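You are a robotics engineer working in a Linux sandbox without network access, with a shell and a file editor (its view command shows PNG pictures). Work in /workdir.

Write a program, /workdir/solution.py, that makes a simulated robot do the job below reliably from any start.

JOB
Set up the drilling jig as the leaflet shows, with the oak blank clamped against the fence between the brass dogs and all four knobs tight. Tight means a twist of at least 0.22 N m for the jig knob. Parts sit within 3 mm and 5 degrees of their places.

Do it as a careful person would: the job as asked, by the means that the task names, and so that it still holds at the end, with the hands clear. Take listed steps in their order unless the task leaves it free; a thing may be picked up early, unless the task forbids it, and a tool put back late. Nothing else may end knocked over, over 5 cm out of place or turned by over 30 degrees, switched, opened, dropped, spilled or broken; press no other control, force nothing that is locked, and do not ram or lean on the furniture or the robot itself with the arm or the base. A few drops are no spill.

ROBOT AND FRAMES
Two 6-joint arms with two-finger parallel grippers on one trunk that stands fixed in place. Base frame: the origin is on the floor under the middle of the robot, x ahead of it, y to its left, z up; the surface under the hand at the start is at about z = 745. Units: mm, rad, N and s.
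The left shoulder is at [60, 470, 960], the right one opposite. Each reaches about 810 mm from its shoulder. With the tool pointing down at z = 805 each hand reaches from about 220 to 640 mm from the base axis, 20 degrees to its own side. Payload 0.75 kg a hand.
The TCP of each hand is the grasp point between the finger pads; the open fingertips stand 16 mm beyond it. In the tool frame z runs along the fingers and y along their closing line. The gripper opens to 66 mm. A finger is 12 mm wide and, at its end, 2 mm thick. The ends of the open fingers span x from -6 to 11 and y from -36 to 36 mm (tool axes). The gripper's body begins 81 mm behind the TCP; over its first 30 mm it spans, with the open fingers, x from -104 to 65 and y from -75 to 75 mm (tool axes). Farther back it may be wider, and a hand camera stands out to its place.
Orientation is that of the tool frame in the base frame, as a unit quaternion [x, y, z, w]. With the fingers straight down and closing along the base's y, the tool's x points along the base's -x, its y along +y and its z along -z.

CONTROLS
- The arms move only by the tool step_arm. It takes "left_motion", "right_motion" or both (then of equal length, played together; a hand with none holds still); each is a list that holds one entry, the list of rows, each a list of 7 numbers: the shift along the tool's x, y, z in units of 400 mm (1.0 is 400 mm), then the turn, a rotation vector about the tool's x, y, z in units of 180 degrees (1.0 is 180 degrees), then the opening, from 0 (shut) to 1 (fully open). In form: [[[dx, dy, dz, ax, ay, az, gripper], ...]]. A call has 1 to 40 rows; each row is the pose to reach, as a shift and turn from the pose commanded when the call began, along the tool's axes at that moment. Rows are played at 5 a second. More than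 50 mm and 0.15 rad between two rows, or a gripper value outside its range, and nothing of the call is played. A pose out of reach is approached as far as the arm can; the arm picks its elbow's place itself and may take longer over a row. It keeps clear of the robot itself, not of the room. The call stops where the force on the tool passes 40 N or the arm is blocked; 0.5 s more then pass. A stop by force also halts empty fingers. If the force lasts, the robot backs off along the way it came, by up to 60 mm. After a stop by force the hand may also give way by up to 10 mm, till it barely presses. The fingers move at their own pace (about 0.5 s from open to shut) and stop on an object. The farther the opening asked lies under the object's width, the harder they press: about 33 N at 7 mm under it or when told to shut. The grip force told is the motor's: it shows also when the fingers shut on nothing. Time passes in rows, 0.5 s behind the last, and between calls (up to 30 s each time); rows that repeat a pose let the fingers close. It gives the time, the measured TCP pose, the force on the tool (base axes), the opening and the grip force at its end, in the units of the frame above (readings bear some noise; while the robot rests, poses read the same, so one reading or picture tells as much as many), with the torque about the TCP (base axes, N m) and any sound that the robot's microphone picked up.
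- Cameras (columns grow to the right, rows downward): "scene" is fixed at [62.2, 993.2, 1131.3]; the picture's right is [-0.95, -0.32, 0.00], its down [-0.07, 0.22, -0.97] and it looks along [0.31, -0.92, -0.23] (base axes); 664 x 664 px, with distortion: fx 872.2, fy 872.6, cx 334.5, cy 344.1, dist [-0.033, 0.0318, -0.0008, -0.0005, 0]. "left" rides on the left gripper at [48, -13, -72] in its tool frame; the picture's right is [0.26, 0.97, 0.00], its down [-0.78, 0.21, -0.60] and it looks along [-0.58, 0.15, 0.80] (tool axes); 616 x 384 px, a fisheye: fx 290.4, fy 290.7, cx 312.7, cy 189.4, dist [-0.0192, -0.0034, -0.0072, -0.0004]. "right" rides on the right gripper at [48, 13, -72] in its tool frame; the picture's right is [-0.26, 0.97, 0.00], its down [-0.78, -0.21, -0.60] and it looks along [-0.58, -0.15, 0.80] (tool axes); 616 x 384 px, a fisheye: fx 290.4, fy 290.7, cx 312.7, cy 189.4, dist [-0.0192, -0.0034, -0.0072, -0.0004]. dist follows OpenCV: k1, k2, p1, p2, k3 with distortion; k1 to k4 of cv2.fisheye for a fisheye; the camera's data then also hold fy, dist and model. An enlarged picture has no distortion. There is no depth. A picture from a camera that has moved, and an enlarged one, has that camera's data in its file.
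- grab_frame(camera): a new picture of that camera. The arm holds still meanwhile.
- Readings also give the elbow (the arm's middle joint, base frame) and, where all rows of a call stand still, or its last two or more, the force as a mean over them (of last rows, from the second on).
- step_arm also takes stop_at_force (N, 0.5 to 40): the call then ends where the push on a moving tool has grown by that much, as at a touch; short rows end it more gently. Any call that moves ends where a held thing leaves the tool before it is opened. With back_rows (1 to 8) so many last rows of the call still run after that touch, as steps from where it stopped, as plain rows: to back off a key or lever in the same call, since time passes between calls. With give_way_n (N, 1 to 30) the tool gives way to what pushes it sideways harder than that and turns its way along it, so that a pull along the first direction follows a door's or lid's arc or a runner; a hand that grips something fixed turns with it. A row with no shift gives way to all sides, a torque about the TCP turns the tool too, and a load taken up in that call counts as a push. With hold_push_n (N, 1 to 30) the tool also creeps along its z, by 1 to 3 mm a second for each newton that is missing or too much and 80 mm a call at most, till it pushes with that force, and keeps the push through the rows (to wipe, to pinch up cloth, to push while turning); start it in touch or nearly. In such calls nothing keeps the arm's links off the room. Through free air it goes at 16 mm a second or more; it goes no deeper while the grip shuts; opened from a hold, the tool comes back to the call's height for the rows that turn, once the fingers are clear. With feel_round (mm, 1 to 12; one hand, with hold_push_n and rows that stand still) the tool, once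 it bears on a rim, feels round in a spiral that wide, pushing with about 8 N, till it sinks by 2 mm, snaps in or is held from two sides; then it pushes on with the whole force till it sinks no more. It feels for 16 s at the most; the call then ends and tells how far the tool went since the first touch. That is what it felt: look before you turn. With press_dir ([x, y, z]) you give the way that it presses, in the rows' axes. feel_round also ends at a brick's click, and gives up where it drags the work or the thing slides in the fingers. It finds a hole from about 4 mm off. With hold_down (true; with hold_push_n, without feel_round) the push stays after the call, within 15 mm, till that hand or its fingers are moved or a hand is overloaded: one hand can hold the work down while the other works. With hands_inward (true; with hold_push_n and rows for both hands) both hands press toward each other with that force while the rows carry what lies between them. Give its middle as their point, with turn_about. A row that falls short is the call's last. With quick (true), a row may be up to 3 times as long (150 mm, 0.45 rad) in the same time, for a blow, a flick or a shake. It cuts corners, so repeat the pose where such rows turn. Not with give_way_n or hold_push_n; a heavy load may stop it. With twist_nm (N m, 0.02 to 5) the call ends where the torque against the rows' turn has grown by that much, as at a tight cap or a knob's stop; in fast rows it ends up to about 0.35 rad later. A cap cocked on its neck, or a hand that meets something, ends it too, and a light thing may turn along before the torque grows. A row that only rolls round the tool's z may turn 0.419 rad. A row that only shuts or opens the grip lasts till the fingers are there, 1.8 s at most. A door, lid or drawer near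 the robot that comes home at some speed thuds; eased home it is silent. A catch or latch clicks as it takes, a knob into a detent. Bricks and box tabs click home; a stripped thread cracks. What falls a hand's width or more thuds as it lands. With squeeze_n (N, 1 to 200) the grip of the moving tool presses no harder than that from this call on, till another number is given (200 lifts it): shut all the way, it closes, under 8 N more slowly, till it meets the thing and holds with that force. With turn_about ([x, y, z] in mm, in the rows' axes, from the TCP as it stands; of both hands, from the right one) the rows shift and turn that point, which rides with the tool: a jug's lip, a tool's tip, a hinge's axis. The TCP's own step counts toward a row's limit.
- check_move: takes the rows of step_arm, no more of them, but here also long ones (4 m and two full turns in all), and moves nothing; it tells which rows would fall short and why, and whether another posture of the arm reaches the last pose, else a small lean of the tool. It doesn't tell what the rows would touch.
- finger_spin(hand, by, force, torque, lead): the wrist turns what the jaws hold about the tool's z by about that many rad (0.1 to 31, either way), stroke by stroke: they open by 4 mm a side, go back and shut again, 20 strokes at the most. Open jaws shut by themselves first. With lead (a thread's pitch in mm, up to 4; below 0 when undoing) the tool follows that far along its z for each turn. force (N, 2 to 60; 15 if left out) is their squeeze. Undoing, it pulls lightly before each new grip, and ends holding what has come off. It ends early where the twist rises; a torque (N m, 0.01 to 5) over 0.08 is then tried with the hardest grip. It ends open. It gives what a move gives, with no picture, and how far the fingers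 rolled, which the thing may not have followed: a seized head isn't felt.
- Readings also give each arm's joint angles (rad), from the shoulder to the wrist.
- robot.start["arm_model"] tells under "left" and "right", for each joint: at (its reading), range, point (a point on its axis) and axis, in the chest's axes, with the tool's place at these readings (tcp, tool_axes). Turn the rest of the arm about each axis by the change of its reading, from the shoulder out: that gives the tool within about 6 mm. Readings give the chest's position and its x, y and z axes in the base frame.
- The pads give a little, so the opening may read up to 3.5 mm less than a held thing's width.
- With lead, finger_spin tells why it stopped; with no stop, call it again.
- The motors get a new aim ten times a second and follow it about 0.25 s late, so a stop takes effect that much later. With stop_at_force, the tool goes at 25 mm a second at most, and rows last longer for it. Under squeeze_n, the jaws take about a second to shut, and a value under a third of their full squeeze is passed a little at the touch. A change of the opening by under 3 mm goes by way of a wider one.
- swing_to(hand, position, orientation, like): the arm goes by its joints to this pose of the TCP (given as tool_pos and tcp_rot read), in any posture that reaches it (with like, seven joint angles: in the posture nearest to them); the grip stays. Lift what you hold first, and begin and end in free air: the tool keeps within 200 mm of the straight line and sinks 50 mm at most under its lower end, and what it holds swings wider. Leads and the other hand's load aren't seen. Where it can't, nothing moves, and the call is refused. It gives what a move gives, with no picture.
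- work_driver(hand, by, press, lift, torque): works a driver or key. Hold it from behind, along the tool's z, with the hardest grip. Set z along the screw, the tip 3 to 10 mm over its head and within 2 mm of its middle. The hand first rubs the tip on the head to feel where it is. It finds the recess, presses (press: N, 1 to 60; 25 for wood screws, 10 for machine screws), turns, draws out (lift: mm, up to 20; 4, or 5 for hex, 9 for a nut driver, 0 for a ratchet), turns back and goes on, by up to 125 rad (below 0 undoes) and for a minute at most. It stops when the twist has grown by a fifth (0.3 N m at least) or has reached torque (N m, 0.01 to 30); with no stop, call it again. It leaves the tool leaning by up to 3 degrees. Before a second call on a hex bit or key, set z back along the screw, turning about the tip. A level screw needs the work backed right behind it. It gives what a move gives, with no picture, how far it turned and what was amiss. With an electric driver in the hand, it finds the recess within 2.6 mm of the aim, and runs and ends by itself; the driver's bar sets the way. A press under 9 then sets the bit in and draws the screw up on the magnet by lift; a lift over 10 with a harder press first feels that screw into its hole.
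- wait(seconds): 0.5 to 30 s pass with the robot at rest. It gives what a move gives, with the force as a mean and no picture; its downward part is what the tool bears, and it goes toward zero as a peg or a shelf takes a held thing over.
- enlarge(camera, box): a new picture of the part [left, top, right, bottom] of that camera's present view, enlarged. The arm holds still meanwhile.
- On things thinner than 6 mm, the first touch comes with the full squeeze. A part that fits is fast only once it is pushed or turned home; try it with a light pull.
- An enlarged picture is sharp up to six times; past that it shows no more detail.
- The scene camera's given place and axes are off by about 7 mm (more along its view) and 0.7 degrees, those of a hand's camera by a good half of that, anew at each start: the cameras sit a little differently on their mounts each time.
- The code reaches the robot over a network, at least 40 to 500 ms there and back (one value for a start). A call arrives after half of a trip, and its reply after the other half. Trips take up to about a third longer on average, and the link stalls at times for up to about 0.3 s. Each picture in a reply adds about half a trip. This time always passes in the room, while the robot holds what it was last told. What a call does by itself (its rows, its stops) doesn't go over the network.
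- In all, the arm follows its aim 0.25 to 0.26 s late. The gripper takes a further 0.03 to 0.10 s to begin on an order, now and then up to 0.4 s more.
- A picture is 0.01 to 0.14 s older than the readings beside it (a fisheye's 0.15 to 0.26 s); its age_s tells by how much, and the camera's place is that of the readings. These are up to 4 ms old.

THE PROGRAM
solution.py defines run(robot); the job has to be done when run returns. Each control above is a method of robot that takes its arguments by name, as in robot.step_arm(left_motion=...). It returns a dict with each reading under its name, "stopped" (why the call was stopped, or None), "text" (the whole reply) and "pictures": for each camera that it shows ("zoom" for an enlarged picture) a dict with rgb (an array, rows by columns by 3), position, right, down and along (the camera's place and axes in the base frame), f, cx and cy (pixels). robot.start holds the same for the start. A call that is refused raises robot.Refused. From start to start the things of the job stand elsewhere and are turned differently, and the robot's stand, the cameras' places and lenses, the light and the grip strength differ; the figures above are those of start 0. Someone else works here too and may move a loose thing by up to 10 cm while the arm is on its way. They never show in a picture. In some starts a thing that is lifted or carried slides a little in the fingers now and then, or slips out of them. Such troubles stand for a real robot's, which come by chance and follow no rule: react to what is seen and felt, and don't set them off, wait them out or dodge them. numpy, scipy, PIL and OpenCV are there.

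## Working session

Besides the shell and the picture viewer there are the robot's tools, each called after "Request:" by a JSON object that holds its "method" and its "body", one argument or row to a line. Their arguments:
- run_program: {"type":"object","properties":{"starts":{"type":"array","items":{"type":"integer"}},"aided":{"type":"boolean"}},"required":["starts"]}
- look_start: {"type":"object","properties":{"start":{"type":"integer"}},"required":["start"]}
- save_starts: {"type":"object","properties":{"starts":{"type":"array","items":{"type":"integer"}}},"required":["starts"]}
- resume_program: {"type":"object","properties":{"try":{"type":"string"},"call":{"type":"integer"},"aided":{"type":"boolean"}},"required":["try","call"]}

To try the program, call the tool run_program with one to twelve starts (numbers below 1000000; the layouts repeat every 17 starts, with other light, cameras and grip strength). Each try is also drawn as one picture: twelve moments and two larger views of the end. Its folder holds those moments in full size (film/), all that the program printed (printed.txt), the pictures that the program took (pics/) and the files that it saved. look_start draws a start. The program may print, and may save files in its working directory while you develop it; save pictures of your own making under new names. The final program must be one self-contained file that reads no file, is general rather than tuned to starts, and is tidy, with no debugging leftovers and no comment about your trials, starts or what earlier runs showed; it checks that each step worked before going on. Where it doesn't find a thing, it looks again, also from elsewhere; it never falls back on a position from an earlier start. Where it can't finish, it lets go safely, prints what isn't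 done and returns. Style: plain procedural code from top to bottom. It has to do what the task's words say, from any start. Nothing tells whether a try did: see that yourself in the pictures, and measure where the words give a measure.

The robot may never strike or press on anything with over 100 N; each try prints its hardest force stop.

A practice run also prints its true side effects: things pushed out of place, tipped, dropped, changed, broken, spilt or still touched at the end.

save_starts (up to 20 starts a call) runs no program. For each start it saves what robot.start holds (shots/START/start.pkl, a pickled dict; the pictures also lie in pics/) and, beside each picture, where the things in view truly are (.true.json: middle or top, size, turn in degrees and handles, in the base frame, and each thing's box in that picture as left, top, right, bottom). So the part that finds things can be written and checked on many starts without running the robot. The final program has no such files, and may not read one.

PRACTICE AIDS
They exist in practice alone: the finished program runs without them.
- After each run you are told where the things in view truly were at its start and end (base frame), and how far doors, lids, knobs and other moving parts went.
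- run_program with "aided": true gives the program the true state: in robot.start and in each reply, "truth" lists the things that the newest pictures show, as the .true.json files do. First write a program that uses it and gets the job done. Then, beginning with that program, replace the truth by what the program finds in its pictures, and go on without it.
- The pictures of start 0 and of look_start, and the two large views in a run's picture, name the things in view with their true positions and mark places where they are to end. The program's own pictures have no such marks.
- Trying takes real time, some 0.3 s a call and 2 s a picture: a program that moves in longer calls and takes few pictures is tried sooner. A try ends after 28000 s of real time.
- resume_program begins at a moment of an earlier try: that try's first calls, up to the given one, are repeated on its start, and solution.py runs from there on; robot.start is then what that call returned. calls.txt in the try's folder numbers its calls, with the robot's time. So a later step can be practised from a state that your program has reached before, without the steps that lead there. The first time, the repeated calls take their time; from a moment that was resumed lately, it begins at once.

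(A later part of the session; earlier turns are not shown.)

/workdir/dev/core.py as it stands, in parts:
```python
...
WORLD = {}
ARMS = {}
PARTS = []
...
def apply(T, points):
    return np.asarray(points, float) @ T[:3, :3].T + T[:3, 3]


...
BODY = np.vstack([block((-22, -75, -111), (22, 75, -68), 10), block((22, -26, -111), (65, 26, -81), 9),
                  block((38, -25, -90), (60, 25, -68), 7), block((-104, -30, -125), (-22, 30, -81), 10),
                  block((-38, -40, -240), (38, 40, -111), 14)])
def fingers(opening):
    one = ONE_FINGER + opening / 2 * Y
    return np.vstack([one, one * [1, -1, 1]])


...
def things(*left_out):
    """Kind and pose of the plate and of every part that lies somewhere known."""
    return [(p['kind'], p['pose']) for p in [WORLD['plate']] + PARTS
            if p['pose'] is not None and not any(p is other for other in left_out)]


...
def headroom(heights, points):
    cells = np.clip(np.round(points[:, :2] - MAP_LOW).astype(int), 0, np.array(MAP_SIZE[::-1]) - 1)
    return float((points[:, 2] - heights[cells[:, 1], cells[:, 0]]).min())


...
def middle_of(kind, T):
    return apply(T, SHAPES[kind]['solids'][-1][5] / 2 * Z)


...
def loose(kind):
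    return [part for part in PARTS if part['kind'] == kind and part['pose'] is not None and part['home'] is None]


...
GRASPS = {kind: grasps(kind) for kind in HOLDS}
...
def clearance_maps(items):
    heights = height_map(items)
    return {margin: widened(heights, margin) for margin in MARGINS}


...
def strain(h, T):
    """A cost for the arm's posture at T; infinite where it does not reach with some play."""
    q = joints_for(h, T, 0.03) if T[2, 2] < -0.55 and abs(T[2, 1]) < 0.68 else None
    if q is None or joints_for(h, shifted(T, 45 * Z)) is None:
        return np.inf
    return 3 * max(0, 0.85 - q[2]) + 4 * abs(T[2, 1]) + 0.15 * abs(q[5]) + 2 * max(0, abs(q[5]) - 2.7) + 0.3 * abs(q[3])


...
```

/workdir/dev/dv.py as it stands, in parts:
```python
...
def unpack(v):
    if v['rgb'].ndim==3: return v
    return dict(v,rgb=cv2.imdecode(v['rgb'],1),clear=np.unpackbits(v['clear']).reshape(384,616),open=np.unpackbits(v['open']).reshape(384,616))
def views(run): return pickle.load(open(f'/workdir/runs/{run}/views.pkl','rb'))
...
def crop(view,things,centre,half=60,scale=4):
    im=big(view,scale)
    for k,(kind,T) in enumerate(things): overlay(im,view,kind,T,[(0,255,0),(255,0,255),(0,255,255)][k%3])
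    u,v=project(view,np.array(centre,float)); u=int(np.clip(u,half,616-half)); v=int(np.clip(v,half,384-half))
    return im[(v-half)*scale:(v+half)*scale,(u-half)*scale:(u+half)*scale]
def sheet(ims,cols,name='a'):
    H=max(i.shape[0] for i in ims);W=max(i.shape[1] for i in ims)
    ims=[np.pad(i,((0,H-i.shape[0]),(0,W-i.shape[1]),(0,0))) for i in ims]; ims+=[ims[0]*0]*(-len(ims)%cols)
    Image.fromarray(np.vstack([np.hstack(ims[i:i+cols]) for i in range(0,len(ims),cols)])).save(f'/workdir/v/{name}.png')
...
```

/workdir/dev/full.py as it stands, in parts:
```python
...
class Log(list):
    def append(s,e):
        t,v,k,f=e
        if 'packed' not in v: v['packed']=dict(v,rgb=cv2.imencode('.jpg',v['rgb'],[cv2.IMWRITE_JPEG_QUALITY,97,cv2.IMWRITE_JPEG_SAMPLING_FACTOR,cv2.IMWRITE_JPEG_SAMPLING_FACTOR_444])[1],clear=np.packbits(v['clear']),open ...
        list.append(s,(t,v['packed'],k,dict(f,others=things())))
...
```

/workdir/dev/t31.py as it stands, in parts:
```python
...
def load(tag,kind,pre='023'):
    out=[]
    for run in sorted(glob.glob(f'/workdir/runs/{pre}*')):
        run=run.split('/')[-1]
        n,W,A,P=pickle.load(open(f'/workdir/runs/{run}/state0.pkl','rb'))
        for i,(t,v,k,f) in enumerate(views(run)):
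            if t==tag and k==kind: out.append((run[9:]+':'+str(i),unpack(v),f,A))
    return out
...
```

View /workdir/v/a.png

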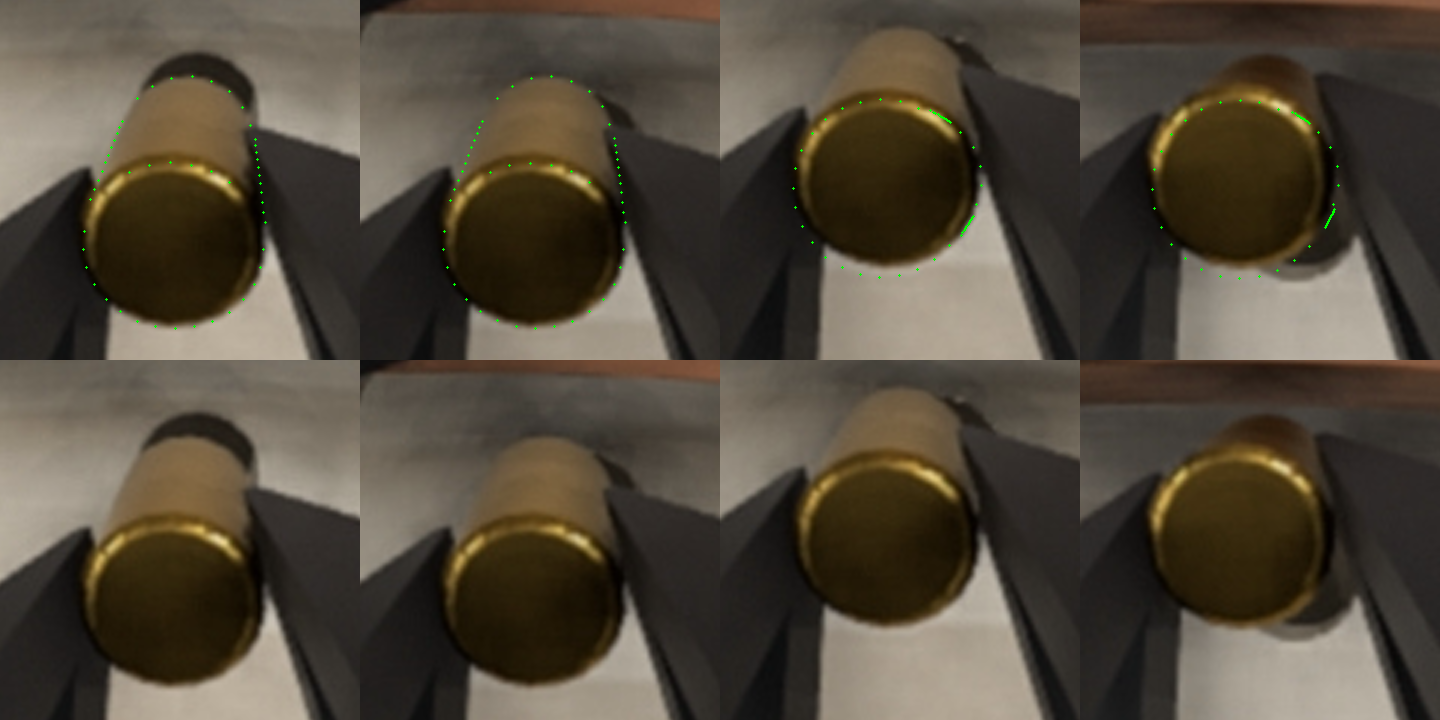

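```bash
cd /workdir/dev; cat > t39.py <<'E'
from dv import *
import collections
n,W,A,P=pickle.load(open('/workdir/runs/024_start21/state13.pkl','rb')); WORLD.update(W); ARMS.update(A); PARTS[:]=P
part=loose('arm')[0]; print(part['pose'],WORLD['mat']); maps=clearance_maps(things(part)); rows=[]
for k,g in enumerate(GRASPS['arm']):
    T=part['pose']@g['pose']; s=strain('right',T)
    if s<np.inf: rows.append((k,g['exact'],round(g['cost'],1),round(s,1),T[:3,3].round().tolist(),round(T[2,1],2),round(headroom(maps[6],apply(T,BODY)),1),round(headroom(maps[1],apply(T,fingers(g['width']+4))),1),round(apply(T,fingers(g['width']+4))[:,2].min(),1)))
for r in rows: print(r)
E
python t39.py | head -40; python - <<'E'
from dv import *
for k in ('dog','post','washer','knob','arm','blank','inlay','fence'):
    L=[]
    for run in sorted(glob.glob('/workdir/runs/024*')):
        L+=[(round(f['match'],2),f['good']) for t,v,kk,f in views(run.split('/')[-1]) if t=='home' and kk==k]
    print(k,len(L),sorted(L)[:12])
E
```

```text
[[  -0.11   -0.99   -0.    668.76]
 [   0.99   -0.11   -0.   -404.33]
 [  -0.     -0.      1.    744.58]
 [   0.      0.      0.      1.  ]] [[ 304.95 -469.97]
 [ 644.95  330.03]]
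(194, False, 3.0, np.float64(2.5), [662.0, -402.0, 761.0], np.float64(-0.58), 17.1, -13.4, np.float64(737.3))
(195, False, 3.4, np.float64(3.0), [662.0, -406.0, 761.0], np.float64(-0.58), 7.7, -13.4, np.float64(736.1))
(196, False, 3.4, np.float64(2.7), [663.0, -399.0, 759.0], np.float64(-0.58), 6.2, -15.6, np.float64(736.2))
(197, False, 3.0, np.float64(2.5), [663.0, -408.0, 761.0], np.float64(0.58), 17.1, -13.4, np.float64(737.3))
(198, False, 3.4, np.float64(3.0), [662.0, -404.0, 761.0], np.float64(0.58), 7.7, -15.0, np.float64(736.1))
(199, False, 3.4, np.float64(2.7), [664.0, -411.0, 759.0], np.float64(0.58), 6.3, -14.1, np.float64(736.2))
(200, False, 4.0, np.float64(2.6), [665.0, -432.0, 761.0], np.float64(-0.58), 17.1, -11.2, np.float64(737.4))
(201, False, 4.3, np.float64(3.0), [666.0, -436.0, 761.0], np.float64(-0.58), 12.7, -11.7, np.float64(736.1))
(202, False, 4.3, np.float64(2.7), [666.0, -429.0, 759.0], np.float64(-0.58), 6.3, -14.1, np.float64(736.2))
(203, False, 4.0, np.float64(2.5), [666.0, -437.0, 761.0], np.float64(0.58), 17.1, -11.2, np.float64(737.4))
(204, False, 4.3, np.float64(3.0), [665.0, -433.0, 761.0], np.float64(0.58), 7.7, -13.4, np.float64(736.1))
(205, False, 4.3, np.float64(2.7), [667.0, -441.0, 759.0], np.float64(0.58), 13.7, -12.6, np.float64(736.2))
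(206, False, 4.0, np.float64(2.6), [659.0, -373.0, 761.0], np.float64(-0.58), 17.1, -14.4, np.float64(737.3))
(207, False, 4.3, np.float64(3.0), [659.0, -377.0, 761.0], np.float64(-0.58), 7.7, -15.0, np.float64(736.1))
(208, False, 4.3, np.float64(2.7), [659.0, -369.0, 759.0], np.float64(-0.58), 6.2, -16.3, np.float64(736.2))
(209, False, 4.0, np.float64(2.6), [659.0, -378.0, 761.0], np.float64(0.58), 17.1, -14.4, np.float64(737.3))
(210, False, 4.3, np.float64(3.0), [659.0, -374.0, 761.0], np.float64(0.58), 7.7, -15.8, np.float64(736.1))
(211, False, 4.3, np.float64(2.7), [661.0, -381.0, 759.0], np.float64(0.58), 6.3, -15.6, np.float64(736.2))
(212, False, 3.0, np.float64(1.3), [665.0, -402.0, 763.0], np.float64(-0.26), 53.4, -6.0, np.float64(743.4))
(213, False, 3.4, np.float64(1.5), [666.0, -406.0, 764.0], np.float64(-0.26), 42.2, -5.9, np.float64(741.9))
(214, False, 3.4, np.float64(1.4), [665.0, -398.0, 762.0], np.float64(-0.26), 13.6, -7.8, np.float64(741.9))
(215, False, 3.0, np.float64(1.3), [666.0, -407.0, 763.0], np.float64(0.26), 53.4, -6.0, np.float64(743.4))
(216, False, 3.4, np.float64(1.5), [665.0, -403.0, 764.0], np.float64(0.26), 42.2, -7.2, np.float64(741.9))
(217, False, 3.4, np.float64(1.4), [667.0, -411.0, 762.0], np.float64(0.26), 40.5, -5.5, np.float64(741.9))
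(218, False, 4.0, np.float64(1.3), [669.0, -432.0, 763.0], np.float64(-0.26), 53.4, -2.6, np.float64(743.4))
(219, False, 4.3, np.float64(1.5), [669.0, -436.0, 764.0], np.float64(-0.26), 48.1, -3.1, np.float64(741.9))
(220, False, 4.3, np.float64(1.4), [669.0, -428.0, 762.0], np.float64(-0.26), 3.7, -5.3, np.float64(741.9))
(221, False, 4.0, np.float64(1.3), [669.0, -437.0, 763.0], np.float64(0.26), 53.4, -1.6, np.float64(743.4))
(222, False, 4.3, np.float64(1.5), [669.0, -433.0, 764.0], np.float64(0.26), 42.2, -4.5, np.float64(741.9))
(223, False, 4.3, np.float64(1.3), [670.0, -441.0, 762.0], np.float64(0.26), 48.0, -3.1, np.float64(741.9))
(224, False, 4.0, np.float64(1.3), [662.0, -372.0, 763.0], np.float64(-0.26), 53.3, -9.3, np.float64(743.4))
(225, False, 4.3, np.float64(1.5), [662.0, -377.0, 764.0], np.float64(-0.26), 42.2, -8.8, np.float64(741.9))
(226, False, 4.3, np.float64(1.4), [662.0, -368.0, 762.0], np.float64(-0.26), 13.6, -10.3, np.float64(741.9))
(227, False, 4.0, np.float64(1.3), [663.0, -377.0, 763.0], np.float64(0.26), 53.3, -9.3, np.float64(743.4))
(228, False, 4.3, np.float64(1.5), [662.0, -373.0, 764.0], np.float64(0.26), 16.8, -10.0, np.float64(741.9))
dog 19 [(0.46, 12), (0.6, 29), (0.67, 24), (0.76, 29), (0.77, 23), (0.81, 29), (0.81, 30), (0.81, 30), (0.83, 30), (0.84, 27), (0.85, 33), (0.87, 26)]
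post 11 [(0.6, 26), (0.62, 25), (0.64, 29), (0.66, 29), (0.67, 28), (0.69, 31), (0.71, 32), (0.72, 31), (0.72, 31), (0.74, 32), (0.83, 35)]
washer 20 [(0.69, 29), (0.74, 31), (0.76, 32), (0.76, 32), (0.78, 32), (0.79, 33), (0.83, 34), (0.86, 32), (0.87, 34), (0.87, 34), (0.88, 29), (0.88, 36)]
knob 179 [(0.27, 23), (0.3, 34), (0.32, 35), (0.37, 40), (0.58, 69), (0.59, 70), (0.59, 71), (0.6, 72), (0.61, 72), (0.61, 72), (0.61, 72), (0.61, 73)]
arm 9 [(0.91, 67), (0.95, 71), (0.95, 82), (0.95, 84), (0.96, 67), (0.96, 85), (0.97, 87), (0.97, 93), (0.98, 86)]
blank 26 [(0.32, 24), (0.33, 35), (0.38, 31), (0.39, 28), (0.81, 46), (0.83, 38), (0.89, 41), (0.89, 96), (0.9, 43), (0.91, 120), (0.92, 73), (0.92, 117)]
inlay 22 [(0.53, 36), (0.63, 32), (0.65, 33), (0.67, 34), (0.73, 37), (0.76, 39), (0.76, 39), (0.76, 39), (0.76, 39), (0.76, 39), (0.76, 39), (0.76, 39)]
fence 12 [(0.4, 30), (0.57, 97), (0.78, 66), (0.87, 72), (0.95, 71), (0.95, 71), (0.95, 91), (0.98, 88), (0.99, 68), (0.99, 121), (1.0, 71), (1.0, 95)]
```

```bash
cd /workdir/dev; python - <<'E'
from dv import *
ims=[]
for run in ('024_start17','024_start31','024_start25'):
    V=views(run); t,v,k,f=[e for e in V if e[0]=='home' and e[2]=='blank'][-1]; v=unpack(v)
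    ims.append(np.ascontiguousarray(crop(v,[(k,f['pose'])],middle_of(k,f['pose']),130,2)))
sheet(ims,3)
E
```

```text
(no output)
```

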